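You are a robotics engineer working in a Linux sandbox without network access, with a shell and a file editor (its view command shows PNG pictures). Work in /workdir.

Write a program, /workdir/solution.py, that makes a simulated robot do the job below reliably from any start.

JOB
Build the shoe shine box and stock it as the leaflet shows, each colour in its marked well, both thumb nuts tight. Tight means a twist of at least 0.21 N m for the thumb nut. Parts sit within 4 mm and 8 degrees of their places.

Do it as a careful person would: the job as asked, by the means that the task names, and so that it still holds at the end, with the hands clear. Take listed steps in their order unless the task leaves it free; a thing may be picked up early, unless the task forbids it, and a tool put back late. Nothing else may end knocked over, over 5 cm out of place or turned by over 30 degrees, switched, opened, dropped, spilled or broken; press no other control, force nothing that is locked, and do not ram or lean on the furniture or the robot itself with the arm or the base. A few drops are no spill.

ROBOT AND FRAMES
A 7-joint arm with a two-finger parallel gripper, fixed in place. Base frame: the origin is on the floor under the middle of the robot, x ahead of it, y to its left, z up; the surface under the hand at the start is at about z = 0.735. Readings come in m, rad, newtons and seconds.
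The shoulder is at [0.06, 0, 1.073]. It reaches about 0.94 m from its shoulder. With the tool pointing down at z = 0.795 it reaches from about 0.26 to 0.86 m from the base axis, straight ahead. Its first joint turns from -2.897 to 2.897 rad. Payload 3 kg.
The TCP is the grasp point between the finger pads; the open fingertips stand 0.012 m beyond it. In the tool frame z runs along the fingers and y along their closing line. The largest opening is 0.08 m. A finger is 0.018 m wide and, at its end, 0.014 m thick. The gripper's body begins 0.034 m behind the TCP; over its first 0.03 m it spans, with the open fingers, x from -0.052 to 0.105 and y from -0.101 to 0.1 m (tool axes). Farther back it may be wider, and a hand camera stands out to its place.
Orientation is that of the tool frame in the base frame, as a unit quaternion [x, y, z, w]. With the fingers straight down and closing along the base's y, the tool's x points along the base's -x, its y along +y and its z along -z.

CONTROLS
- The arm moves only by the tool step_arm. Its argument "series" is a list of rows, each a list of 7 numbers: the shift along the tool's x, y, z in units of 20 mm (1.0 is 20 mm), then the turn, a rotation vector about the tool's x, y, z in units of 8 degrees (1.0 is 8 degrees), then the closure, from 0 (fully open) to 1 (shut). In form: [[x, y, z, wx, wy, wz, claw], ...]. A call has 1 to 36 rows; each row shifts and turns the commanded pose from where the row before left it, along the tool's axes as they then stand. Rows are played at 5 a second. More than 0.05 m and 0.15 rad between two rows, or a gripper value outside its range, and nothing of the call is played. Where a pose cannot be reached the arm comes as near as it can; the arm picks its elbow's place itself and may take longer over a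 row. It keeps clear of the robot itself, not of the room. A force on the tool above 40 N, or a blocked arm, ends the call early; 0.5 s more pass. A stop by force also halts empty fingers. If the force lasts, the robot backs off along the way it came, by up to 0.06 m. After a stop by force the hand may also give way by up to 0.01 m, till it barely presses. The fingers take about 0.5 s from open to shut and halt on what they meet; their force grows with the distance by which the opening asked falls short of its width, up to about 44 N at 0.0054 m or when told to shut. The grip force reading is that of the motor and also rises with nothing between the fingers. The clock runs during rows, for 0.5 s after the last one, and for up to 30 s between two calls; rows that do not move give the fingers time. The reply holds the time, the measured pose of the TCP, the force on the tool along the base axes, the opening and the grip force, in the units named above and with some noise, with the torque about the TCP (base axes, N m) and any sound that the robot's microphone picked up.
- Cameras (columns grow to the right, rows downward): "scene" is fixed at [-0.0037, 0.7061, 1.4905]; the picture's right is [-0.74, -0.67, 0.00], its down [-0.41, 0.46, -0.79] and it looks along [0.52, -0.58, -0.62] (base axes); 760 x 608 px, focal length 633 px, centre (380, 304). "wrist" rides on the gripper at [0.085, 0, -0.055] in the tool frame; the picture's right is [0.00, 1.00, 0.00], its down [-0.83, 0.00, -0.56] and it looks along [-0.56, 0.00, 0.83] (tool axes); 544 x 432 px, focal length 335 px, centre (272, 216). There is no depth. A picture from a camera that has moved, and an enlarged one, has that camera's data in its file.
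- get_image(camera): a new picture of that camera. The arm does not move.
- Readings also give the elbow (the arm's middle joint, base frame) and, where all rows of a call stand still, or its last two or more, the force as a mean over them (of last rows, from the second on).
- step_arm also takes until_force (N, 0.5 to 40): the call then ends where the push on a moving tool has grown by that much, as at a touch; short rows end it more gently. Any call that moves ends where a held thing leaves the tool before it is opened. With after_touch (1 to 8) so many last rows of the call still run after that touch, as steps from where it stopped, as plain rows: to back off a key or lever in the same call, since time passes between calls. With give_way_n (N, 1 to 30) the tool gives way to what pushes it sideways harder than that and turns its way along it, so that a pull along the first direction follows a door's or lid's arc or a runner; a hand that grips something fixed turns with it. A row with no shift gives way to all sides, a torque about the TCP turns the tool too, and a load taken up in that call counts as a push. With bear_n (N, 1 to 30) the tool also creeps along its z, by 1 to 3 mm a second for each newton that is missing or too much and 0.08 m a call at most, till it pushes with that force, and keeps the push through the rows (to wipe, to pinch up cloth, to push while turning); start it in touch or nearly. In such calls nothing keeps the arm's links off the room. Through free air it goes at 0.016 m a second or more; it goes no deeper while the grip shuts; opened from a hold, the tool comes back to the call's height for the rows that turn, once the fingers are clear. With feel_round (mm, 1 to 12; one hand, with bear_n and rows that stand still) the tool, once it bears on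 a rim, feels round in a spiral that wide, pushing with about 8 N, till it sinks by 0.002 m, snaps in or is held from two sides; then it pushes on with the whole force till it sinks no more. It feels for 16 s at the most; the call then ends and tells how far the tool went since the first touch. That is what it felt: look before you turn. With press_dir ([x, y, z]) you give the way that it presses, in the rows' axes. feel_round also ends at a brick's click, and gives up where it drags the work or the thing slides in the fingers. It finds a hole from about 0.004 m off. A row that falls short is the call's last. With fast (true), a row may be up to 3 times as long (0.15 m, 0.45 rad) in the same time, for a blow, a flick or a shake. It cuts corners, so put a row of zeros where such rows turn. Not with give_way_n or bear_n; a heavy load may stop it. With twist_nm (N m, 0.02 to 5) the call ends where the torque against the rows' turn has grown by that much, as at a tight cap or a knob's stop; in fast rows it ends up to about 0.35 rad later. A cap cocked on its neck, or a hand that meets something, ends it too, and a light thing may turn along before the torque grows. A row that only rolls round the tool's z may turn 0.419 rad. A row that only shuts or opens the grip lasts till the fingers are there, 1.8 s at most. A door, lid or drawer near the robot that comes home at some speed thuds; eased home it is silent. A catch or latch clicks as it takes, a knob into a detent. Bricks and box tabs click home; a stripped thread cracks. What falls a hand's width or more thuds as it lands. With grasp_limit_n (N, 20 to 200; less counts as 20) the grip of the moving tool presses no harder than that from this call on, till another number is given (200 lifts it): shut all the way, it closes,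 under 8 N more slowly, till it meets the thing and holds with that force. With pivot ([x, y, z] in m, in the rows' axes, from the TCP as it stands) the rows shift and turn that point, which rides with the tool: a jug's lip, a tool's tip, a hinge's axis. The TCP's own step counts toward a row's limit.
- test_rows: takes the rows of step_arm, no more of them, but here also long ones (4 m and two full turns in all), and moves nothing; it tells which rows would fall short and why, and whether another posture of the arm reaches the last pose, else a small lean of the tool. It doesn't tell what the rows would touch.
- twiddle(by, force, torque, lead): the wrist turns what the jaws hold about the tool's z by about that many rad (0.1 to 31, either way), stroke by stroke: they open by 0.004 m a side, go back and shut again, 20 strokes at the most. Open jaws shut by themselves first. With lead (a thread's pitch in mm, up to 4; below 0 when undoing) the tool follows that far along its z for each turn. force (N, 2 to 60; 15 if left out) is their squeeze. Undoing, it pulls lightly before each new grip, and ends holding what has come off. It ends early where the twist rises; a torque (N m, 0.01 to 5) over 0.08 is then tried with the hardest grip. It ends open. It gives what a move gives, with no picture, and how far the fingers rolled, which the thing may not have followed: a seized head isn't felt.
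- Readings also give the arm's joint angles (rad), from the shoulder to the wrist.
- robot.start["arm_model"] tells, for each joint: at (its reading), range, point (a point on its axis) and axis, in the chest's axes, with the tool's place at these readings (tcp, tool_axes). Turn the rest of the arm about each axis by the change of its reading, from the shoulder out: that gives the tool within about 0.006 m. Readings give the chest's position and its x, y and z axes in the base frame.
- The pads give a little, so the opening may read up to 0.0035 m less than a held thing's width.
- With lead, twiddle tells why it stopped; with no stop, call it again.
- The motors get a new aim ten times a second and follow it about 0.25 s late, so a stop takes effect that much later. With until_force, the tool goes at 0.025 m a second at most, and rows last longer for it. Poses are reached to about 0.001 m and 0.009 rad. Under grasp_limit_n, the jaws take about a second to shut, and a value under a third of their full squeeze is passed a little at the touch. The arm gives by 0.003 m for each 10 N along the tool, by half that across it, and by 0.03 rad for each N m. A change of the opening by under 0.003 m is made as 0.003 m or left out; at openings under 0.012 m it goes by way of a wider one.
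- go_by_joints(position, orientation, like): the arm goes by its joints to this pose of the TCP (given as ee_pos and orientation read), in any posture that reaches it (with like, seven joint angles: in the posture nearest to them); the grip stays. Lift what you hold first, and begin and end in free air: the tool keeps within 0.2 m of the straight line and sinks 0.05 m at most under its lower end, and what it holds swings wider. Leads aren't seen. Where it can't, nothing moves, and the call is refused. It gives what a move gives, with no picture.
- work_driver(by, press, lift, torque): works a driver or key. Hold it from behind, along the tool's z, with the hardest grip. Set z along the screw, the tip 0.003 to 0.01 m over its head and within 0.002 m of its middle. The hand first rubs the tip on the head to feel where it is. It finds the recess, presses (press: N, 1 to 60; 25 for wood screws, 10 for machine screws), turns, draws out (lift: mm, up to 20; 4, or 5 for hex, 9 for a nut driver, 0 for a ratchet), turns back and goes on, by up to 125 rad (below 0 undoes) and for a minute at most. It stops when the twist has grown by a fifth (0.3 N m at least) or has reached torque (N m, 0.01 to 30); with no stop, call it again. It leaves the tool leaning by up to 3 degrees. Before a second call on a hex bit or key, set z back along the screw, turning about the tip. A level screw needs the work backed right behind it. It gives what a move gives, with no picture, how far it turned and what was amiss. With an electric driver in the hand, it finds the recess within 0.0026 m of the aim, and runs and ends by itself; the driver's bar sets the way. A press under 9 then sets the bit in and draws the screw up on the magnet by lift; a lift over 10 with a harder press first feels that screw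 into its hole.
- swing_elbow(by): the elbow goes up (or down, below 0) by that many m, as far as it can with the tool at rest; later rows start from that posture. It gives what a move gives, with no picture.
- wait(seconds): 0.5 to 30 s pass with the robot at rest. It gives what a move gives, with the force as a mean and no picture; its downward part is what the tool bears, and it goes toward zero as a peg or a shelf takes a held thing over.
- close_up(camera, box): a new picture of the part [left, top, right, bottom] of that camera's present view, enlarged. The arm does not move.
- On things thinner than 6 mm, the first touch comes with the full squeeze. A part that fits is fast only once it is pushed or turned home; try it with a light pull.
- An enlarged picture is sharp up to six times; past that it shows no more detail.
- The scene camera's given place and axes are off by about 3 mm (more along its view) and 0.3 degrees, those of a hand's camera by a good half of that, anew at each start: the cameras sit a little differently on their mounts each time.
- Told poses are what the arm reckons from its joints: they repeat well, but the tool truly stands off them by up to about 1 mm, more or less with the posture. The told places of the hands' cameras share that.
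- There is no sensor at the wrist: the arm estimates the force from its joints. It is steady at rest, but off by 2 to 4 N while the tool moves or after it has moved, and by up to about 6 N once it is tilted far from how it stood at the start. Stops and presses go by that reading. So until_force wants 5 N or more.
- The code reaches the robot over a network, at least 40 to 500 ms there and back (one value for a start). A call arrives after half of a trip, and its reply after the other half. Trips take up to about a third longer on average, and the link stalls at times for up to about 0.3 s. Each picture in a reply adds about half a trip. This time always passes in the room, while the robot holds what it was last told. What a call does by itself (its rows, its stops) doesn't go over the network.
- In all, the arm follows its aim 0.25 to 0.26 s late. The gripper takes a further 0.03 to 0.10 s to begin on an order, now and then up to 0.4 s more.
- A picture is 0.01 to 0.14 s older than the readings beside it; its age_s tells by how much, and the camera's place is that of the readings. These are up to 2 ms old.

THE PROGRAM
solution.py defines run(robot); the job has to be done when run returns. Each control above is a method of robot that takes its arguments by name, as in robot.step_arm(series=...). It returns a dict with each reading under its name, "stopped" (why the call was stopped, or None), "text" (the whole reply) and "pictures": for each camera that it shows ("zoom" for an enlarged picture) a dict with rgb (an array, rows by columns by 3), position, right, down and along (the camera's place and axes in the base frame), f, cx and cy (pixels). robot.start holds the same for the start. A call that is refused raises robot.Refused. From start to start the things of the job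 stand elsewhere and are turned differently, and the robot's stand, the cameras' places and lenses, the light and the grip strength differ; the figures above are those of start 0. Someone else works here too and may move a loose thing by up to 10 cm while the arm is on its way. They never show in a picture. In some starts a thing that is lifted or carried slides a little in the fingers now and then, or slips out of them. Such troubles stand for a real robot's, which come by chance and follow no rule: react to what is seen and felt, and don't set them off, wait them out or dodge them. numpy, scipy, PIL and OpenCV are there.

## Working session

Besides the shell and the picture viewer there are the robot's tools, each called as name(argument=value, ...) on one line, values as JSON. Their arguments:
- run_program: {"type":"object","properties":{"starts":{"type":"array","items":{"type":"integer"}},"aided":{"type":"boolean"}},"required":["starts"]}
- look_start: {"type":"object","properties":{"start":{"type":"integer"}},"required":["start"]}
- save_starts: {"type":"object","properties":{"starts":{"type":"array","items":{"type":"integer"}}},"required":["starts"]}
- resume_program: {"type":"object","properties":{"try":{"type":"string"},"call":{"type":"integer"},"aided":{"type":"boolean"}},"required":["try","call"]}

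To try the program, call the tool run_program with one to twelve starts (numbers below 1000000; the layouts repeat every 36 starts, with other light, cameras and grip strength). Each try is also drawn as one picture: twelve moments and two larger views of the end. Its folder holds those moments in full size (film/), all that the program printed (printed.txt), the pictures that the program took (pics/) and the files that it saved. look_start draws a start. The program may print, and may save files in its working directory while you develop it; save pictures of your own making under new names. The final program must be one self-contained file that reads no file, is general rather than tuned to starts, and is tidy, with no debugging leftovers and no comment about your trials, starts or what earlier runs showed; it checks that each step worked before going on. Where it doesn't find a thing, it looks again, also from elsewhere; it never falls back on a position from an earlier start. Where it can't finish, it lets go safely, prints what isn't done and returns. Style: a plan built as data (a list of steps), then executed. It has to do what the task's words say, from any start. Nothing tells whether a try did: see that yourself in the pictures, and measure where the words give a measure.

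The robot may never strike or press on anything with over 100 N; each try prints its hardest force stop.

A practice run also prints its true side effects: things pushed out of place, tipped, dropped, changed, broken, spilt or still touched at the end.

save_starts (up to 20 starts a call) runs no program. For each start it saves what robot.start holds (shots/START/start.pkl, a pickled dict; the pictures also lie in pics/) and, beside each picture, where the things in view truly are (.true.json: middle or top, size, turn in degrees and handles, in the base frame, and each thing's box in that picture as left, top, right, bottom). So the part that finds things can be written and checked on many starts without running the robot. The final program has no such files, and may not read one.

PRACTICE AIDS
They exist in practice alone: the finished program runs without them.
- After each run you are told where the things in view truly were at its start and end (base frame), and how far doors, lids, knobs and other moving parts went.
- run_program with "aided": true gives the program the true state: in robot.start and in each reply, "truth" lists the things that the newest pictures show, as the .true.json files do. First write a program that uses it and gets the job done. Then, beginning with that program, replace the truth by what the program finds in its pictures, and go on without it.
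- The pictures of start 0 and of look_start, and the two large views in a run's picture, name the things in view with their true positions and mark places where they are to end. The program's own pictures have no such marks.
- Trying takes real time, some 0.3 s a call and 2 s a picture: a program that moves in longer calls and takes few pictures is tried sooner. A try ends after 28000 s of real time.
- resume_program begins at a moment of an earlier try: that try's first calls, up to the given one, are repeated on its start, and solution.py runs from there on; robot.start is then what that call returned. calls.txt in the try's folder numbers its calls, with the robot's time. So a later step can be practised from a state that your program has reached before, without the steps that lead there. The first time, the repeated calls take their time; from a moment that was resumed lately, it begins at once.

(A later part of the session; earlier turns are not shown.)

```bash
cd /workdir && wc -l src/*.py dev/* && cat src/a_head.py src/b_shapes.py src/c_arm.py
```

```text
   126 src/a_head.py
   165 src/b_shapes.py
   144 src/c_arm.py
   140 src/d_sight.py
   176 src/e_search.py
   122 src/f_things.py
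   165 src/g_plan.py
   270 src/h_scene.py
   286 src/i_work.py
    46 src/y_job.py
     5 src/z_run.py
    68 dev/Pbase.pkl
     1 dev/both.sh
     4 dev/build.sh
    21 dev/e1.py
    24 dev/e2.py
    31 dev/e3.py
    41 dev/e4.py
    17 dev/hand.py
   117 dev/harness.py
    46 dev/kit.py
    20 dev/label.py
    47 dev/labels.pkl
    58 dev/lib.py
    26 dev/mbase.py
    32 dev/mbase2.py
    78 dev/meas.py
    42 dev/mparts.py
    38 dev/mrack.py
    23 dev/pfit.py
    11 dev/see.py
    25 dev/tfind.py
    11 dev/viz.py
    15 dev/x1.py
    25 dev/x2.py
  2466 total
"""Builds and stocks the shoe shine box in the order of its leaflet.

Every thing is a known shape whose pose is fitted to the hand camera's pictures. Grasps are chosen by sampling
and checked for reach and clearance; a part is aligned by eye just above its place and then set down by touch.
Lengths are in metres, angles in radians, poses are 4 x 4 matrices in the base frame.
"""
from collections import namedtuple
from dataclasses import dataclass, field

import cv2
import numpy as np
from scipy.optimize import linear_sum_assignment
from scipy.spatial import ConvexHull
from scipy.spatial.transform import Rotation

MM = 0.001
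DEG = np.pi / 180
TABLE = 0.735
OPEN = 0.08
X, Y, Z = np.eye(3)


class Trouble(Exception):
    """A step did not go as meant; it may be tried again."""


# ---------------------------------------------------------------------------------------------- geometry

def unit(v):
    return v / np.maximum(np.linalg.norm(v, axis=-1, keepdims=True), 1e-12)


def turn(vector):
    """Rotation matrices of rotation vectors."""
    vector = np.asarray(vector, float)
    return Rotation.from_rotvec(vector.reshape(-1, 3)).as_matrix().reshape(vector.shape[:-1] + (3, 3))


def turn_vector(R):
    return Rotation.from_matrix(R.reshape(-1, 3, 3)).as_rotvec().reshape(R.shape[:-2] + (3,))


def pose(p=(0, 0, 0), R=np.eye(3)):
    p, R = np.asarray(p, float), np.asarray(R, float)
    T = np.zeros(np.broadcast_shapes(p.shape[:-1], R.shape[:-2]) + (4, 4))
    T[..., :3, :3], T[..., :3, 3], T[..., 3, 3] = R, p, 1
    return T


def spin(angle, axis=Z):
    return pose(R=turn(np.multiply.outer(angle, axis)))


def flat(x, y, yaw, z=TABLE):
    return pose(np.stack(np.broadcast_arrays(x, y, z), -1)) @ spin(yaw)


def inverse(T):
    R = np.swapaxes(T[..., :3, :3], -1, -2)
    return pose(-(R @ T[..., :3, 3:])[..., 0], R)


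def carry(T, points):
    """Points (n, 3) of a frame, expressed in the frame's parent."""
    return points @ np.swapaxes(T[..., :3, :3], -1, -2) + T[..., None, :3, 3]


def place(T, point):
    return T[..., :3, :3] @ np.asarray(point, float) + T[..., :3, 3]


def shifted(T, by):
    return pose(by) @ T


def nudged(T, step):
    """The pose moved by a shift and a rotation vector, both in its own axes."""
    return T @ pose(step[..., :3], turn(step[..., 3:]))


def between(A, B, share):
    share = np.asarray(share, float)[..., None]
    return pose(A[:3, 3] + share * (B[:3, 3] - A[:3, 3]), A[:3, :3] @ turn(share * turn_vector(A[:3, :3].T @ B[:3, :3])))


def gap_between(A, B):
    """Distance and angle from one pose to another."""
    return np.linalg.norm(A[:3, 3] - B[:3, 3]), np.linalg.norm(turn_vector(A[:3, :3].T @ B[:3, :3]))


def steps_between(A, B, stride):
    """Poses from A on to B, at most stride and 0.12 rad apart."""
    distance, angle = gap_between(A, B)
    count = int(np.ceil(max(distance / stride, angle / 0.12, 1)))
    return between(A, B, np.arange(1, count + 1) / count)


def heading(v):
    return np.arctan2(v[..., 1], v[..., 0])


def level(angle):
    return np.stack([np.cos(angle), np.sin(angle), np.zeros_like(angle)], -1)


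def angle_between(a, b):
    return np.arccos(np.clip((unit(a) * unit(b)).sum(-1), -1, 1))


def tip_onto(a, b):
    """The smallest rotation that takes direction a to direction b."""
    return turn(unit(np.cross(a, b) + 1e-9 * Y) * angle_between(a, b)[..., None])


def grid(*axes):
    return [a.ravel() for a in np.meshgrid(*axes, indexing="ij")]


def around(count):
    return np.arange(count) * 2 * np.pi / count


def tool_axes(yaw, lean=0.0):
    """Fingers down, the camera looking towards yaw, the fingertips swung that way by lean."""
    return turn(np.multiply.outer(yaw, Z)) @ turn(np.multiply.outer(np.pi - lean, Y))



# ---------------------------------------------------------------------------------------------- shapes

def box(xs, ys, zs):
    return np.stack(grid(xs, ys, zs), 1).astype(float)


def ring(radius, z, x=0, y=0, count=24):
    return radius * level(around(count)) + (x, y, z)


def lathe(profile, x=0, y=0):
    """The pieces of a turned body, from its (radius, height) pairs."""
    return [np.concatenate([ring(*low, x, y), ring(*high, x, y)]) for low, high in zip(profile, profile[1:]) if high[1] > low[1]]


def slab(outline, zs):
    """A level plate from one half of its outline."""
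    return np.concatenate([box((x,), (-y, y), zs) for x, y in outline])


def mirrored(corners, xs=(1, -1), ys=(1, -1)):
    return [corners * (x, y, 1) for x in xs for y in ys]


class Shape:
    """A rigid thing, given in millimetres as convex pieces.

    The edges of its blocks, the outline of its turned profile, its circles (radius, z, x, y) and its printed
    circles show in pictures; plain pieces only take up room.
    """

    def __init__(self, blocks=(), profile=(), circles=(), printed=(), plain=(), spacing=5):
        self.profile = np.array(profile, float).reshape(-1, 2) * MM
        self.spacing = spacing * MM
        hulls = [ConvexHull(corners * MM) for corners in [*blocks, *lathe(profile), *plain]]
        self.planes = [np.unique(np.round(hull.equations, 7) + 0.0, axis=0) for hull in hulls]
        self.bounds = np.array([(hull.min_bound, hull.max_bound) for hull in hulls])
        self.low, self.high = self.bounds[:, 0].min(0), self.bounds[:, 1].max(0)
        self.middle = (self.low + self.high) / 2
        self.corners = np.concatenate([hull.points for hull in hulls])
        creases = [crease for hull, planes in zip(hulls[:len(blocks)], self.planes) for crease in self._creases(hull, planes)]
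        self.rims = np.concatenate([np.zeros((0, 3, 3)), *creases, *self._turned_rims()])
        lines = [np.column_stack([c[:, 0], unit(np.cross(c[:, 1], c[:, 2])), np.zeros(len(c))]) for c in creases]
        for circle in [*profile, *circles, *printed]:
            points = ring(*circle, count=max(10, int(7 * circle[0] / spacing)) + 8 * bool(profile)) * MM
            lines.append(np.column_stack([points, unit(np.cross(Z, points - points.mean(0))), [circle in printed] * len(points)]))
        self.lines = np.concatenate([np.zeros((0, 7)), *lines])
        self.skin, self.normals = self._skin(hulls)

    def _line(self, a, b):
        count = max(2, int(np.linalg.norm(b - a) / self.spacing))
        return a + (b - a) * ((np.arange(count) + 0.8) / (count + 0.6))[:, None]

    def _creases(self, hull, planes):
        """For each edge of a block, points on it with the normals of the two faces that meet there."""
        on = (np.abs(hull.points @ planes[:, :3].T + planes[:, 3]) < 0.01 * MM).astype(int)
        for i, j in np.argwhere(np.triu(on @ on.T, 1) >= 2):
            faces = planes[on[i] * on[j] > 0][:2, :3]
            yield np.array([(point, *faces) for point in self._line(hull.points[i], hull.points[j])])

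    def _turned_rims(self):
        """The same for the turned profile, taken as a body of twenty facets."""
        corners = np.array([(r, 0, z) for r, z in self.profile])
        if len(corners) == 0:
            return
        normals = np.array([-Z, *unit(np.cross(Y, np.diff(corners, axis=0))), Z])
        rims = [(corner, below, above) for corner, below, above in zip(corners, normals, normals[1:]) if np.cross(above, below)[1] > 0]
        for a, b, normal in zip(corners, corners[1:], normals[1:]):
            if b[2] > a[2]:
                rims += [(point, *turn(np.outer([-9 * DEG, 9 * DEG], Z)) @ normal) for point in self._line(a, b)]
        yield from carry(spin(around(20)), np.reshape(rims, (-1, 3))).reshape(20, -1, 3, 3)

    def _skin(self, hulls):
        """Points spread over the outer surface, with their normals."""
        rows = []
        for hull in hulls:
            for corners, plane in zip(hull.points[hull.simplices], hull.equations):
                count = int(np.ptp(corners, axis=0).max() / self.spacing * 2) + 2
                a, b = grid(*[np.linspace(0, 1, count)] * 2)
                points = np.stack([a, b, 1 - a - b], 1)[a + b < 1.001] @ corners
                rows.append(np.hstack([points, np.tile(plane[:3], (len(points), 1))]))
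        rows = np.concatenate(rows)
        rows = rows[self.distance(rows[:, :3] + 0.3 * MM * rows[:, 3:]) > 0.1 * MM]
        rows = rows[np.argsort(-np.linalg.norm(rows[:, :3] - self.middle, axis=1), kind="stable")]
        cells = np.round(np.hstack([(rows[:, :3] - self.middle) / self.spacing, rows[:, 3:] * 0.75]))
        rows = rows[np.unique(cells, axis=0, return_index=True)[1]]
        return rows[:, :3], rows[:, 3:]

    def distance(self, points, within=0.02):
        """How far points lie outside, never overestimated and capped at within."""
        distance = np.full(len(points), within)
        near = np.flatnonzero(((points > self.low - within) & (points < self.high + within)).all(1))
        for planes, (low, high) in zip(self.planes, self.bounds):
            close = near[((points[near] > low - within) & (points[near] < high + within)).all(1)]
            distance[close] = np.minimum(distance[close], (points[close] @ planes[:, :3].T + planes[:, 3]).max(1))
        return distance

    def hides(self, eye, points, margin=-0.3 * MM):
        """Which points the shape, grown by margin, hides from the eye."""
        hidden = np.zeros(len(points), bool)
        for planes in self.planes:
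            slope = (points - eye) @ planes[:, :3].T
            crossing = (margin - planes[:, :3] @ eye - planes[:, 3]) / np.where(slope == 0, 1e-12, slope)
            enters, leaves = np.where(slope < 0, crossing, 0).max(1), np.where(slope < 0, 1, crossing).min(1)
            hidden |= np.maximum(enters, 0) < np.minimum(leaves, 1)
        return hidden

    def edges(self, eye):
        """Points on the edges that the eye sees, the edges' directions, and which are printed lines."""
        lines = [self.lines]
        for (r0, z0), (r1, z1) in zip(self.profile, self.profile[1:]):
            cosine = (r0 + (r1 - r0) * (eye[2] - z0) / (z1 - z0)) / np.hypot(*eye[:2]) if z1 > z0 else 1
            for side in (1, -1) if abs(cosine) < 1 else ():
                out = level(heading(eye) + side * np.arccos(cosine))
                a, b = r0 * out + z0 * Z, r1 * out + z1 * Z
                lines.append([(*point, *unit(b - a), 0) for point in self._line(a, b)])
        lines = np.concatenate(lines)
        lines = lines[~self.hides(eye, lines[:, :3], -0.15 * MM)]
        return lines[:, :3], lines[:, 3:6], lines[:, 6] > 0


TIN_WELLS = [(88, 0), (38, 36), (38, -36)]
BOTTLE_WELLS = [(-88, 34), (-88, -34)]
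DAUBER_WELLS = [(-38, 0), (-38, 42), (-38, -42)]
STUDS = [(-122, 0), (122, 0)]

BASE = Shape(
    blocks=[box((-160, 160), (-90, 90), (0, 13)), box((-112, -14), (-62, 62), (13, 30)), box((9, 115), (-63, 63), (13, 35.7)),
            *mirrored(box((133.4, 140.45), (63.3, 70.35), (13, 67.8))), *mirrored(box((133.4, 157), (79.8, 87), (13, 67.8))),
            *mirrored(box((149.85, 157), (63.3, 87), (13, 67.8)))],
    circles=[*[(22.85, 35.7, *well) for well in TIN_WELLS], *[(15.7, 30, *well) for well in BOTTLE_WELLS],
             *[(7.63, 30, *well) for well in DAUBER_WELLS], *[(4, 30.3, x + 26, y) for x, y in BOTTLE_WELLS],
             *[(4, 30.3, x + 16, y) for x, y in DAUBER_WELLS]],
    plain=[piece for stud in STUDS for piece in lathe([(5, 13), (5, 167)], *stud)], spacing=6)
TIN = Shape(profile=[(21.9, 1.2), (22, 10.9), (21.9, 20.4)], printed=[(17.8, 21)], plain=lathe([(20.5, 0), (20.5, 21)]), spacing=3.5)
LID = Shape(profile=[(22, 10.9), (21.8, 20.7)], spacing=4)
BOTTLE = Shape(profile=[(15, 2), (15, 62), (8.8, 70.5), (10.4, 74), (10.4, 91.5)], plain=lathe([(13, 0), (14, 2)]), spacing=3.5)
DAUBER = Shape(profile=[(6.9, 1.5), (6.9, 50), (12, 57.8), (12, 72.4), (9.8, 72.4), (10.5, 87.5)], plain=lathe([(5.5, 0), (6, 2)]),
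               spacing=3.5)
BRUSH = Shape(profile=[(12, 60), (12, 72.4), (10.5, 87.5)], spacing=4)
NUT = Shape(profile=[(9, 0), (9, 4.9), (14.7, 4.9), (14.7, 16)], circles=[(4.3, 16), (4.3, 0)], spacing=3)
SIDE = Shape(blocks=[box((-139, 139), (-4, 4), (0, 52)), *mirrored(box((4.7, 11.4), (4, 10), (0, 52)), ys=[1])])
DIVIDER = Shape(blocks=[box((-70, 70), (-4, 4), (0, 52))])
END = Shape(blocks=[np.concatenate([box((-68.5, 68.5), (-4, 4), (0, 56)), box((-30, 30), (-4, 4), (125,))])])
REST = Shape(blocks=[box((-155, 155), (-27, 27), (0, 12)), slab([(-82.3, 4), (-78.5, 12), (-71, 20), (-44.7, 20)], (12, 17.3)),
                     slab([(-20, 15), (35, 24.3), (72, 17), (81, 10), (86, 3)], (12, 17))],
             circles=[(4.85, 12, *stud) for stud in STUDS], spacing=3.5)
RACK = Shape(blocks=[box((-160, 160), (-170, 80), (-18, -10))], spacing=8,
             plain=[*mirrored(box((98, 122), (-159, -92), (-10, 4)), ys=[1]), box((-70, 70), (-71, -49), (-10, 4)),
                    box((-150, 150), (47, 69), (-10, 4))])
TRAY = Shape(blocks=[box((-125, 125), (-160, 160), (0, 8)), box((-95, 95), (28, 62), (8, 24.5))],
             circles=[(8, 24.5, x, 45) for x in (-70, 0, 70)], spacing=8)
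LEAFLET = Shape(blocks=[np.concatenate([box((-210, 210), (0, 1), (4,)), box((-210, 210), (147, 148), (260,))])],
                plain=[np.concatenate([box((-210, 210), (2, 175), (0,)), box((-210, 210), (149,), (258,))])], spacing=25)
LEAFLET_FOOT = Shape(blocks=[np.concatenate([box((-210, 210), (0, 1), (4,)), box((-210, 210), (55, 56), (100,))])], spacing=10)

FINGER = Shape(plain=[box((-9, 9), (0, 14), (-7, 12)),
                      np.concatenate([box((-9, 9), (1, 15), (-7,)), box((-10.5, 10.5), (2, 27), (-25, -34))])], spacing=5)
PALM = Shape(plain=[np.concatenate([box((-19, 19), (-101, 101), (-34,)), box((-26, 26), (-102, 102), (-60, -112)),
                                    box((-31.6, 31.6), (-40, 40), (-100, -112))]),
                    box((-53, -29), (-16, 16), (-83, -46))], spacing=11)
CAMERA = Shape(plain=[box((73, 108), (-13, 13), (-83, -49)),
                      np.concatenate([box((25, 35), (-5, 5), (-99, -89)), box((75, 85), (-5, 5), (-77, -67))])], spacing=11)

# ---------------------------------------------------------------------------------------------- the arm

class Chain:
    """Kinematics of the arm, for many postures at once."""

    REST = np.array([0, 0, 0, 2.2, 0, 1.0, 0])

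    def __init__(self, model, chest):
        self.at, self.axes = np.array(model["at"]), unit(np.array(model["axis"]))
        self.points = np.array(model["point"]) + chest
        self.low, self.high = np.array(model["range"]).T
        self.tool = pose(np.array(model["tcp"]) + chest, Rotation.from_matrix(np.transpose(model["tool_axes"])).as_matrix())
        self.shoulder = self.points[0]
        self.cross = np.cross(np.eye(3), self.axes[:, None])

    def forward(self, q):
        """Tool poses, and each joint's point and axis."""
        R, p = np.tile(np.eye(3), (len(q), 1, 1)), np.zeros((len(q), 3))
        points, axes = [], []
        for K, point, axis, angle in zip(self.cross, self.points, self.axes, (q - self.at).T[..., None, None]):
            points.append(R @ point + p)
            axes.append(R @ axis)
            R = R @ (np.eye(3) + np.sin(angle) * K + (1 - np.cos(angle)) * (K @ K))
            p = points[-1] - R @ point
        return pose(p, R) @ self.tool, np.stack(points, 1), np.stack(axes, 1)

    def solve(self, goals, q, rounds=25, relax=0.0):
        """Postures near q that reach the goals, and which of them do. Relax keeps the joints off their stops."""
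        q = np.array(np.broadcast_to(q, (len(goals), 7)))
        for left in range(rounds, -1, -1):
            T, points, axes = self.forward(q)
            spins = 0.3 * turn_vector(goals[:, :3, :3] @ np.swapaxes(T[:, :3, :3], 1, 2))
            error = np.concatenate([goals[:, :3, 3] - T[:, :3, 3], spins], 1)
            if left == 0:
                return q, np.linalg.norm(error, axis=1) < 0.5 * MM
            J = np.concatenate([np.cross(axes, T[:, None, :3, 3] - points), 0.3 * axes], 2)
            pull = np.maximum(self.low + 0.5 - q, 0) - np.maximum(q - self.high + 0.5, 0)
            pull[:, 2] -= 0.3 * q[:, 2]
            pull *= relax * (left > 5)
            rest = error - np.einsum("nij,ni->nj", J, pull)
            step = pull + (J @ np.linalg.solve(np.swapaxes(J, 1, 2) @ J + 2e-4 * np.eye(6), rest[..., None]))[..., 0]
            q = np.clip(q + step / np.maximum(1, np.abs(step).max(1, keepdims=True) / 0.4), self.low, self.high)

    def postures(self, goals):
        """An elbow-up posture for each goal, and how far its joints keep from their stops (below 0: no reach)."""
        best, room = np.zeros((len(goals), 7)), np.full(len(goals), -1.0)
        for roll in (0.0, 1.5, -1.5):
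            todo = np.flatnonzero(room < 0.25)
            if len(todo) == 0:
                break
            q = np.tile(self.REST, (len(todo), 1))
            q[:, 0], q[:, 4] = heading(place(goals[todo], -0.2 * Z) - self.shoulder), roll
            off = np.swapaxes(self.forward(q)[0][:, :3, :3], 1, 2) @ goals[todo, :3, :3]
            twist = np.arctan2(off[:, 1, 0] - off[:, 0, 1], off[:, 0, 0] + off[:, 1, 1])
            middle = (self.low[6] + self.high[6]) / 2
            q[:, 6] = (twist - middle + np.pi) % (2 * np.pi) - np.pi + middle
            q, reached = self.solve(goals[todo], q, 30, relax=0.4)
            found = np.where(reached, self.room(q), -1)
            better = found > room[todo]
            best[todo[better]], room[todo[better]] = q[better], found[better]
        return best, room

    def room(self, q):
        """The least angle left to a stop; a nearly straight elbow and a far swung one count as stops."""
        stops = np.minimum(q - self.low, self.high - q).min(-1)
        return np.minimum.reduce([stops, q[..., 3] - 0.55, 1.9 - np.abs(q[..., 2]), 1.9 - np.abs(q[..., 4]) + 0.6])


class Arm:
    """Moves the tool to poses. Rows are steps from the commanded pose, so that pose is kept beside the measured one."""

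    def __init__(self, robot):
        self.robot = robot
        self.chain = Chain(robot.start["arm_model"], np.round(robot.start["chest position"], 3))
        self.claw, self.trim = 0.0, np.eye(3)
        self.note(robot.start)
        self.aim = self.tool

    def note(self, reply):
        self.reply = reply
        self.q, self.gap = np.array(reply["joint angles"]), reply["finger_gap"]
        self.force = np.array(reply.get("mean force", reply["ft_force"]))
        told = Rotation.from_quat(reply["orientation"]).as_matrix()
        finer = self.chain.forward(self.q[None])[0][0, :3, :3]
        self.read_axes = finer if np.abs(finer - told).max() < 0.006 else told
        self.tool = pose(reply["ee_pos"], self.read_axes @ self.trim)
        return reply["stopped"]

    def retrim(self, axes):
        """Takes the tool's axes from a finer source; later readings go on from there."""
        self.trim, self.tool = self.read_axes.T @ axes, pose(self.tool[:3, 3], axes)

    def call(self, control, **arguments):
        try:
            return self.note(getattr(self.robot, control)(**arguments))
        except self.robot.Refused as refusal:
            raise Trouble(f"{control} was refused: {refusal}") from None

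    def follow(self, poses, **options):
        """Plays one row for each pose; returns why it stopped early, if it did."""
        for first in range(0, len(poses), 36):
            rows = []
            for T in poses[first:first + 36]:
                step = inverse(self.aim) @ T
                rows.append([*(step[:3, 3] / 0.02).tolist(), *(turn_vector(step[:3, :3]) / (8 * DEG)).tolist(), self.claw])
                self.aim = T
            try:
                stopped = self.call("step_arm", series=rows, **options)
            finally:
                distance, angle = gap_between(self.aim, self.tool)
                if distance > 2.5 * MM or angle > 0.02:
                    self.aim = self.tool
            if stopped:
                self.aim = self.tool
                return stopped
        return None

    def move(self, goal, stride=0.03, rest=0, **options):
        """A straight move, eased in and out where it is long."""
        way = list(steps_between(self.aim, goal, stride))
        if stride > 0.01 and gap_between(self.aim, goal)[0] > 0.015:
            way = [between(self.aim, way[0], 0.35), *way[:-1], between(goal, [self.aim, *way][-2], 0.3), goal]
        return self.follow(way + [goal] * rest, **options)

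    def jump(self, q):
        """Goes to a posture by the joints, or, if that is refused, by rows along the same way."""
        way = self.chain.forward(np.linspace(self.q, q, 3 + int(np.abs(q - self.q).sum() / 0.12)))[0]
        goal = way[-1]
        try:
            stopped = self.call("go_by_joints", position=goal[:3, 3].tolist(), like=q.tolist(),
                                orientation=Rotation.from_matrix(goal[:3, :3]).as_quat().tolist())
        except Trouble:
            return self.follow([T for a, b in zip(way, way[1:]) for T in steps_between(a, b, 0.045)])
        self.aim = self.tool if stopped or gap_between(goal, self.tool)[0] > 2.5 * MM else goal
        return stopped

    def grip(self, gap, rows=1, **options):
        self.claw = float(np.clip(1 - gap / OPEN, 0, 1))
        return self.follow([self.aim] * rows, **options)

    def pause(self, seconds=0.5):
        self.call("wait", seconds=seconds)
```

```bash
cd /workdir && cat src/d_sight.py src/e_search.py
```

```text
# ---------------------------------------------------------------------------------------------- seeing

def hand_pieces(tool, gap):
    """The hand as shapes with their poses."""
    return [(PALM, tool), *[(FINGER, tool @ spin(side) @ pose(gap / 2 * Y)) for side in (0, np.pi)]]


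def camera_pose(picture):
    axes = np.transpose([picture[name] for name in ("right", "down", "along")])
    return pose(picture["position"], Rotation.from_matrix(axes).as_matrix())


class View:
    """One picture of the hand camera, which rides on the tool at the pose lens."""

    def __init__(self, picture, tool, gap, lens):
        self.rgb, self.tool, self.gap, self.pose = picture["rgb"], tool, gap, tool @ lens
        self.f, self.centre = picture["f"], np.array([picture["cx"], picture["cy"]]) - 0.5

    @property
    def eye(self):
        return self.pose[:3, 3]

    def project(self, points):
        lens = np.array([[self.f, 0, self.centre[0]], [0, self.f, self.centre[1]], Z]) @ inverse(self.pose)[:3]
        local = lens[:, :3].astype(points.dtype) @ points.reshape(-1, 3).T + lens[:, 3:].astype(points.dtype)
        return np.stack(local[:2] / np.maximum(local[2], MM), -1).reshape(points.shape[:-1] + (2,))

    def frames(self, pixels, border=2):
        return ((pixels > border) & (pixels < np.array(self.rgb.shape[1::-1]) - 1 - border)).all(-1)

    def shows(self, points, blockers=()):
        """Which points lie in the picture, with neither the hand nor a blocker (shape, pose) in front."""
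        seen = self.frames(self.project(points))
        for margin, pieces in ((1.5 * MM, hand_pieces(self.tool, self.gap)), (0.7 * MM, blockers)):
            for shape, T in pieces:
                seen[seen] = ~shape.hides(place(inverse(T), self.eye), carry(inverse(T), points[seen]), margin)
        return seen


def sample(image, pixels):
    """The image's values at pixels (rows, columns, 2)."""
    return cv2.remap(image, pixels.astype(np.float32), None, cv2.INTER_LINEAR, borderMode=cv2.BORDER_REPLICATE)


def sample_many(image, pixels):
    return np.concatenate([sample(image, pixels[first:first + 30000]) for first in range(0, len(pixels), 30000)])


Marks = namedtuple("Marks", "points across pixel offsets strengths")


def edge_marks(view, shape, T, blockers, reach):
    """For each visible edge point of the shape, the colour steps that the picture has within reach across the edge."""
    points, directions, printed = shape.edges(place(inverse(T), view.eye))
    points, directions = carry(T, points), directions @ T[:3, :3].T
    seen = view.shows(points, blockers) & (np.linalg.norm(np.cross(unit(points - view.eye), directions), axis=1) > 0.25)
    points, directions, printed = points[seen], directions[seen], printed[seen]
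    if len(points) == 0:
        return Marks(points, points, np.zeros(0), np.zeros((0, 31)), np.zeros((0, 31)))
    across = unit(np.cross(points - view.eye, directions))
    pixels = view.project(points)
    sideways, along = [(view.project(points + 0.1 * MM * way) - pixels) / (0.1 * MM) for way in (across, directions)]
    pixel = 1 / np.linalg.norm(sideways, axis=1)
    stride = np.maximum(reach / 16, 0.6 * pixel)[:, None]
    steps = np.arange(-18, 19)
    track = pixels[:, None] + (steps * stride)[..., None] * sideways[:, None]
    image = cv2.GaussianBlur(view.rgb.astype(np.float32), (0, 0), np.clip(np.median(stride[:, 0] / pixel), 0.7, 3))
    colours = np.mean([sample(image, track + k * unit(along)[:, None]) for k in (-2.4, -1.2, 0, 1.2, 2.4)], 0)
    slope, ridge = colours[:, 3:-1] - colours[:, 1:-3], colours[:, 2:-2] - (colours[:, 4:] + colours[:, :-4]) / 2
    change = np.linalg.norm(np.where(printed[:, None, None], ridge, slope), axis=2)
    before, here, after = change[:, :-2], change[:, 1:-1], change[:, 2:]
    peak = (here > before) & (here >= after) & view.frames(track[:, 3:-3], 0)
    offsets = (steps[3:-3] + peak * 0.5 * (before - after) / np.minimum(before - 2 * here + after, -1e-6)) * stride
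    contrast = (here / (4 + 0.06 * colours[:, 3:-3].mean(2))) ** 2
    return Marks(points, across, pixel, offsets, peak * contrast / (1 + contrast))


def agree(marks, slopes, leeway, start, reach):
    """The step that lays the edges on their marks, held towards start by the leeway of each of its values."""
    step = np.zeros(len(leeway))
    noise = np.hypot(0.6 * marks.pixel, 0.2 * MM)
    for share in (0.5, 0.35, 0.25, 0.18, 0.12, 0.12):
        spread = np.maximum(share * reach, 1.3 * noise)
        miss = marks.offsets - (slopes @ step)[:, None]
        belief = marks.strengths * np.exp(-0.5 * (miss / spread[:, None]) ** 2)
        belief = belief ** 2 / ((belief ** 2).sum(1, keepdims=True) + 0.05)
        weighted = slopes / (spread ** 2)[:, None]
        step = np.linalg.solve(weighted.T @ (slopes * belief.sum(1)[:, None]) + np.diag(leeway ** -2.0),
                               weighted.T @ (belief * marks.offsets).sum(1) + start / leeway ** 2)
    miss = (marks.offsets - (slopes @ step)[:, None]) / (1.6 * noise[:, None])
    return step, (marks.strengths * np.exp(-0.5 * miss ** 2)).max(1)


def slopes_of(marks, T):
    """How far each edge point moves across its edge as the frame T is nudged."""
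    return np.hstack([marks.across @ T[:3, :3], np.cross(marks.points - T[:3, 3], marks.across) @ T[:3, :3]])


def step_between(A, B):
    D = inverse(A) @ B
    return np.concatenate([D[:3, 3], turn_vector(D[:3, :3])])


def joined(marks):
    return Marks(*(np.concatenate(part) for part in zip(*marks)))


Fit = namedtuple("Fit", "pose quality count")


def fit(shape, T, views, leeway, blockers=(), reaches=(5, 3, 1.5, 1.5)):
    """The pose near T at which the shape's edges lie on those in the views, and the share of them that do.

    The leeway is in millimetres and degrees, along and about the shape's own axes through its middle.
    """
    leeway, centre = np.array(leeway) * np.repeat([MM, DEG], 3) + 1e-7, pose(shape.middle)
    first = T = T @ centre
    for reach in reaches:
        marks = joined(edge_marks(view, shape, T @ inverse(centre), blockers, reach * MM) for view in views)
        step, matches = agree(marks, slopes_of(marks, T), leeway, step_between(T, first), reach * MM)
        T = nudged(T, step)
    return Fit(T @ inverse(centre), matches.sum() / (len(matches) + 3), len(matches))


def calibrate(T, views, blockers):
    """Fits the base together with the camera's place on its mount; corrects the views and returns both."""
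    leeway = np.array([20, 20, 0.5, 0.02, 0.02, 10, 3, 3, 3, 0.3, 0.3, 0.3]) * np.tile(np.repeat([MM, DEG], 3), 2)
    first, mount = T, pose()
    for reach in np.array([8, 5, 3, 2, 1.5, 1.5]) * MM:
        marks = [edge_marks(view, BASE, T, blockers, reach) for view in views]
        slopes = np.concatenate([np.hstack([slopes_of(m, T), -slopes_of(m, view.pose)]) for m, view in zip(marks, views)])
        start = np.concatenate([step_between(T, first), step_between(mount, pose())])
        step, matches = agree(joined(marks), slopes, leeway, start, reach)
        T, mount = nudged(T, step[:6]), nudged(mount, step[6:])
        for view in views:
            view.pose = nudged(view.pose, step[6:])
    return Fit(T, matches.mean(), len(matches)), mount


# ---------------------------------------------------------------------------------------------- searching

# Each paint is a few tones, as mean and spread of (brightness, warmth, redness) against the bare table's.
PAINTS = {
    "wood": [((-0.03, -0.03, 0), (0.13, 0.035, 0.012)), ((-0.15, 0.03, 0), (0.16, 0.04, 0.014)),
             ((-0.35, 0.1, 0.05), (0.14, 0.04, 0.015)), ((-0.65, 0.11, 0.05), (0.17, 0.05, 0.02)),
             ((-0.5, 0.22, 0.11), (0.2, 0.07, 0.022)), ((-0.7, 0.1, 0.12), (0.2, 0.08, 0.022))],
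    "black": [((-1.6, -0.25, 0.05), (0.45, 0.13, 0.035)), ((-0.8, -0.17, 0.02), (0.3, 0.09, 0.03))],
    "brown": [((-1.2, 0.25, 0.2), (0.4, 0.19, 0.047)), ((-0.4, 0, 0.13), (0.25, 0.11, 0.035))],
    "cream": [((0.1, -0.15, 0), (0.13, 0.04, 0.013)), ((-0.3, -0.08, 0), (0.22, 0.04, 0.016))],
    "white": [((0.22, -0.34, 0.03), (0.13, 0.04, 0.013)), ((-0.1, -0.29, 0.04), (0.2, 0.06, 0.015))],
    "blue": [((-0.7, -1.1, -0.03), (0.3, 0.28, 0.06))],
    "yellow": [((-0.4, 0.7, -0.22), (0.3, 0.2, 0.08))],
    "red": [((-0.8, 0.43, 0.66), (0.25, 0.13, 0.16))],
    "green": [((-0.65, -0.43, -0.57), (0.25, 0.15, 0.17))],
}


def paint_maps(view):
    """The picture's tones, and for each paint how likely (0 to 255) each pixel is to show it."""
    red, green, blue = np.moveaxis(np.log(cv2.GaussianBlur(view.rgb.astype(np.float32), (0, 0), 0.8) + 8), 2, 0)
    tones = np.stack([green, red - blue, red - 1.6 * green + 0.6 * blue], -1)
    some = tones[::3, ::3].reshape(-1, 3)
    wood = some[(np.abs(some[:, 1] - 0.45) < 0.25) & (np.abs(some[:, 2] + 0.05) < 0.08)]
    wood = wood if len(wood) > 100 else some
    tones -= np.median(wood[wood[:, 0] >= np.percentile(wood[:, 0], 60)], 0)
    odds = {paint: sum((1 + (((tones - np.float32(mean)) / np.float32(spread)) ** 2).sum(-1) / 8) ** -5 / np.float32(np.prod(spread))
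                       for mean, spread in known) for paint, known in PAINTS.items()}
    odds["wood"] *= 2
    total = sum(odds.values()) + 0.3
    return (tones / (0.25, 0.12, 0.08)).astype(np.float16), {paint: (255 * value / total).astype(np.uint8) for paint, value in odds.items()}


class Survey:
    """Several views of one stretch of table, searched for things."""

    def __init__(self, views):
        self.views = views
        self.tones, self.paints = zip(*map(paint_maps, views))
        self.clear = [self._clear(view) for view in views]
        self.random = np.random.default_rng(0)
        spots = np.array([view.eye + view.pose[:3, 2] * (TABLE - view.eye[2]) / view.pose[2, 2] for view in views])
        self.xs, self.ys = (np.arange(low - 0.35, high + 0.35, 4 * MM) for low, high in zip(spots.min(0), spots.max(0)[:2]))

    @staticmethod
    def _clear(view):
        """1 for the pixels that no finger hides."""
        clear = np.ones(view.rgb.shape[:2], np.float32)
        for finger, T in hand_pieces(view.tool, view.gap)[1:]:
            pixels = view.project(carry(T, finger.skin + 2 * MM * finger.normals))
            cv2.fillConvexPoly(clear, cv2.convexHull(pixels.astype(np.int32)), 0)
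        return cv2.copyMakeBorder(clear[1:-1, 1:-1], 1, 1, 1, 1, cv2.BORDER_CONSTANT, value=0)

    def _plane(self, height):
        return np.stack(np.broadcast_arrays(self.xs, self.ys[:, None], TABLE + height), -1).astype(np.float32)

    def _slants(self, height):
        """The edges that the views show on a level plane, as strength times (cos, sin) of twice their angle."""
        total, count = 0, 1.0
        for view, clear in zip(self.views, self.clear):
            pixels = view.project(self._plane(height))
            image = np.log(sample(cv2.GaussianBlur(view.rgb, (0, 0), 1.2), pixels).astype(np.float32) + 30)
            dx, dy = (cv2.Sobel(image, cv2.CV_32F, *way) for way in ((1, 0), (0, 1)))
            slant = np.stack([(dy * dy - dx * dx).sum(2), -2 * (dx * dy).sum(2)], -1)
            seen = cv2.erode(sample(clear, pixels), np.ones((3, 3)))[..., None]
            total, count = total + seen * slant / (np.linalg.norm(slant, axis=2, keepdims=True) + 0.5), count + seen
        return cv2.GaussianBlur(total / count, (0, 0), 0.6)

    def by_outline(self, shape, heights=(0,), avoid=(), count=5):
        """The level poses, at one of the heights and clear of the poses to avoid, at which the level edges match best."""
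        points, directions, _ = shape.edges(Z)
        lying = np.abs(directions[:, 2]) < 0.01
        points, directions, half = points[lying], directions[lying], int(np.linalg.norm(shape.high[:2]) / (4 * MM)) + 2
        tiers = np.round(points[:, 2] / (4 * MM)) * 4 * MM
        found, taken = [], sum(np.linalg.norm(self._plane(0) - T[:3, 3], axis=2) < 0.22 for T in avoid)
        for height in heights:
            fields = {tier: cv2.split(self._slants(height + tier)) for tier in np.unique(tiers) if (tiers == tier).sum() > 40}
            for yaw in around(120):
                cells = np.round(carry(spin(yaw), points)[:, :2] / (4 * MM)).astype(int) + half
                angles, score = 2 * (heading(directions) + yaw), np.float32(-1e3 * taken)
                for tier, field_pair in fields.items():
                    for slants, wanted in zip(field_pair, (np.cos(angles), np.sin(angles))):
                        kernel = np.zeros((2 * half + 1,) * 2, np.float32)
                        kernel[cells[tiers == tier, 1], cells[tiers == tier, 0]] = wanted[tiers == tier]
                        score = score + cv2.filter2D(slants, -1, kernel, borderType=cv2.BORDER_CONSTANT)
                for _ in range(2):
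                    _, best, _, (column, row) = cv2.minMaxLoc(score)
                    found.append((best, flat(self.xs[column], self.ys[row], yaw, TABLE + height)))
                    cv2.circle(score, (column, row), 15, -1e3, -1)
        scores, poses = (np.array(part) for part in zip(*found))
        return poses[leaders(carry(poses, np.array([shape.low, shape.high])), scores, 0.03, count)]

    def _likeness(self, shape, poses, images, width):
        """How clearly the paint ends at the shape's outline, looking this far to either side, for each pose."""
        scores, count = 0, 0.7
        points, first, second = np.moveaxis(self.random.permutation(shape.rims)[:250 if width > 3 * MM else None], 1, 0).astype(np.float32)
        inward, poses = min(width, 0.15 * np.median(shape.high - shape.low)), poses.astype(np.float32)
        for view, image, clear in zip(self.views, images, self.clear):
            eyes = place(inverse(poses), view.eye).astype(np.float32)
            a, b = (eyes @ normals.T - (normals * points).sum(1) for normals in (first, second))
            which, rim = np.nonzero((a * b < 0) | (np.arange(len(points)) == 0))
            outward = unit(first[rim] * np.abs(b[which, rim, None]) + second[rim] * np.abs(a[which, rim, None]))
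            at, outward = (np.einsum("nij,nj->ni", poses[which, :3, :3], v) for v in (points[rim], outward))
            pixels = view.project((at + poses[which, :3, 3])[:, None] + np.float32([[-inward], [width]]) * outward[:, None])
            values = sample_many(image, pixels)
            step, seen = values[:, 0] - values[:, 1], sample_many(clear, pixels[:, :1])[:, 0]
            contrast = np.einsum("ni,ni->n", step[:, :3], step[:, :3])
            merit = 0.45 * step[:, 3] + 0.15 * values[:, 0, 3] + 0.4 * contrast / (1 + contrast)
            total, shown, merit = (np.bincount(which, v, len(poses)) for v in (None, seen, seen * merit))
            weight = np.clip(2 * shown / total - 0.5, 0, 1)
            scores, count = scores + weight * merit / (shown + 1e-9), count + weight
        return scores / count

    def spots(self, shape, paint, count):
        """The points in space at which the views agree on a patch of the paint."""
        width = np.median(shape.high - shape.low) / (4 * MM)
        heights = np.arange(0.012, max(shape.high[2], 0.04) + 0.005, 0.009)
        layers = []
        for height in heights:
            total, seen = 0, 1.0
            for view, paints, clear in zip(self.views, self.paints, self.clear):
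                pixels = view.project(self._plane(height))
                image, shown = sample(paints[paint], pixels).astype(np.float32), sample(clear, pixels)
                patch = cv2.blur(image, (3, 3)) - cv2.blur(image, (int(1.5 * width) * 2 + 1,) * 2)
                total, seen = total + shown * np.sqrt(np.maximum(patch, 0)), seen + shown
            layers.append(total / seen)
        best, layer = np.max(layers, 0), np.argmax(layers, 0)
        spots = []
        for _ in range(count):
            column, row = cv2.minMaxLoc(best)[3]
            spots.append((self.xs[column], self.ys[row], TABLE + heights[layer[row, column]]))
            cv2.circle(best, (column, row), int(max(width, 7)), 0, -1)
        return np.array(spots)

    def by_paint(self, look, paint, spots, count):
        """The poses near the spots, low over the table, at which the look's outline suits the paint best."""
        shape, size = look.shape, look.shape.high - look.shape.low
        images = [np.dstack([tones, (0.65 * paints[paint] + 0.35 * (255 - paints["wood"])) / 255]).astype(np.float32)
                  for tones, paints in zip(self.tones, self.paints)]
        tries = 40 + 4 * len(look.attitudes)
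        poses = pose(np.repeat(spots, tries, 0), np.resize(look.attitudes, (tries * len(spots), 3, 3)))
        poses = poses @ pose(-shape.middle + self.random.uniform(-0.35, 0.35, (len(poses), 3)) * size)
        ends = shape.middle + np.outer((-0.5, 0.5), size[2] * Z if len(shape.profile) else size * X)
        strides = np.geomspace(max(0.01, 0.13 * np.median(size)), MM, 8 + int(size.max() / 0.05))
        for stride in strides:
            lowest = (poses[:, 2, :3] @ shape.corners.T).min(1) + poses[:, 2, 3] - TABLE - shape.low[2]
            poses[:, 2, 3] += np.clip(lowest, -MM, look.highest) - lowest
            scores = self._likeness(shape, poses, images, MM + 0.45 * stride) - 2 * np.clip(lowest - 0.01, 0, 0.02)
            kept = leaders(carry(poses, ends), scores, 0.015 + 0.03 * (stride < 2 * MM), count + int(min(stride, 0.01) / MM))
            best = poses[kept], scores[kept]
            steps = self.random.normal(size=(len(kept), 24, 6)) * stride
            steps *= np.concatenate([0.35 + np.minimum(size, 0.2) / 0.1, 1.4 * np.array(look.sway) / size.max()])
            steps[:, 0] = 0
            poses = (nudged((poses[kept] @ pose(shape.middle))[:, None], steps) @ pose(-shape.middle)).reshape(-1, 4, 4)
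        return best

    def share(self, shape, T, paint):
        """How much of what the views show of the shape has the paint."""
        total, count = 0, 1e-6
        points, normals = carry(T, shape.skin), shape.normals @ T[:3, :3].T
        for view, paints, clear in zip(self.views, self.paints, self.clear):
            pixels = view.project(points)[None]
            weight = np.maximum((normals * unit(view.eye - points)).sum(1) - 0.3, 0) * sample(clear, pixels)[0]
            total, count = total + weight @ sample(paints[paint], pixels)[0] / 255, count + weight.sum()
        return total / count


def leaders(marks, scores, apart, count):
    """The indices of the best scores whose marks (points) lie apart."""
    scores, kept = scores.copy(), []
    while len(kept) < count and scores.max() > -np.inf:
        kept.append(scores.argmax())
        scores[np.linalg.norm(marks - marks[kept[-1]], axis=2).max(1) < apart] = -np.inf
    return kept
```

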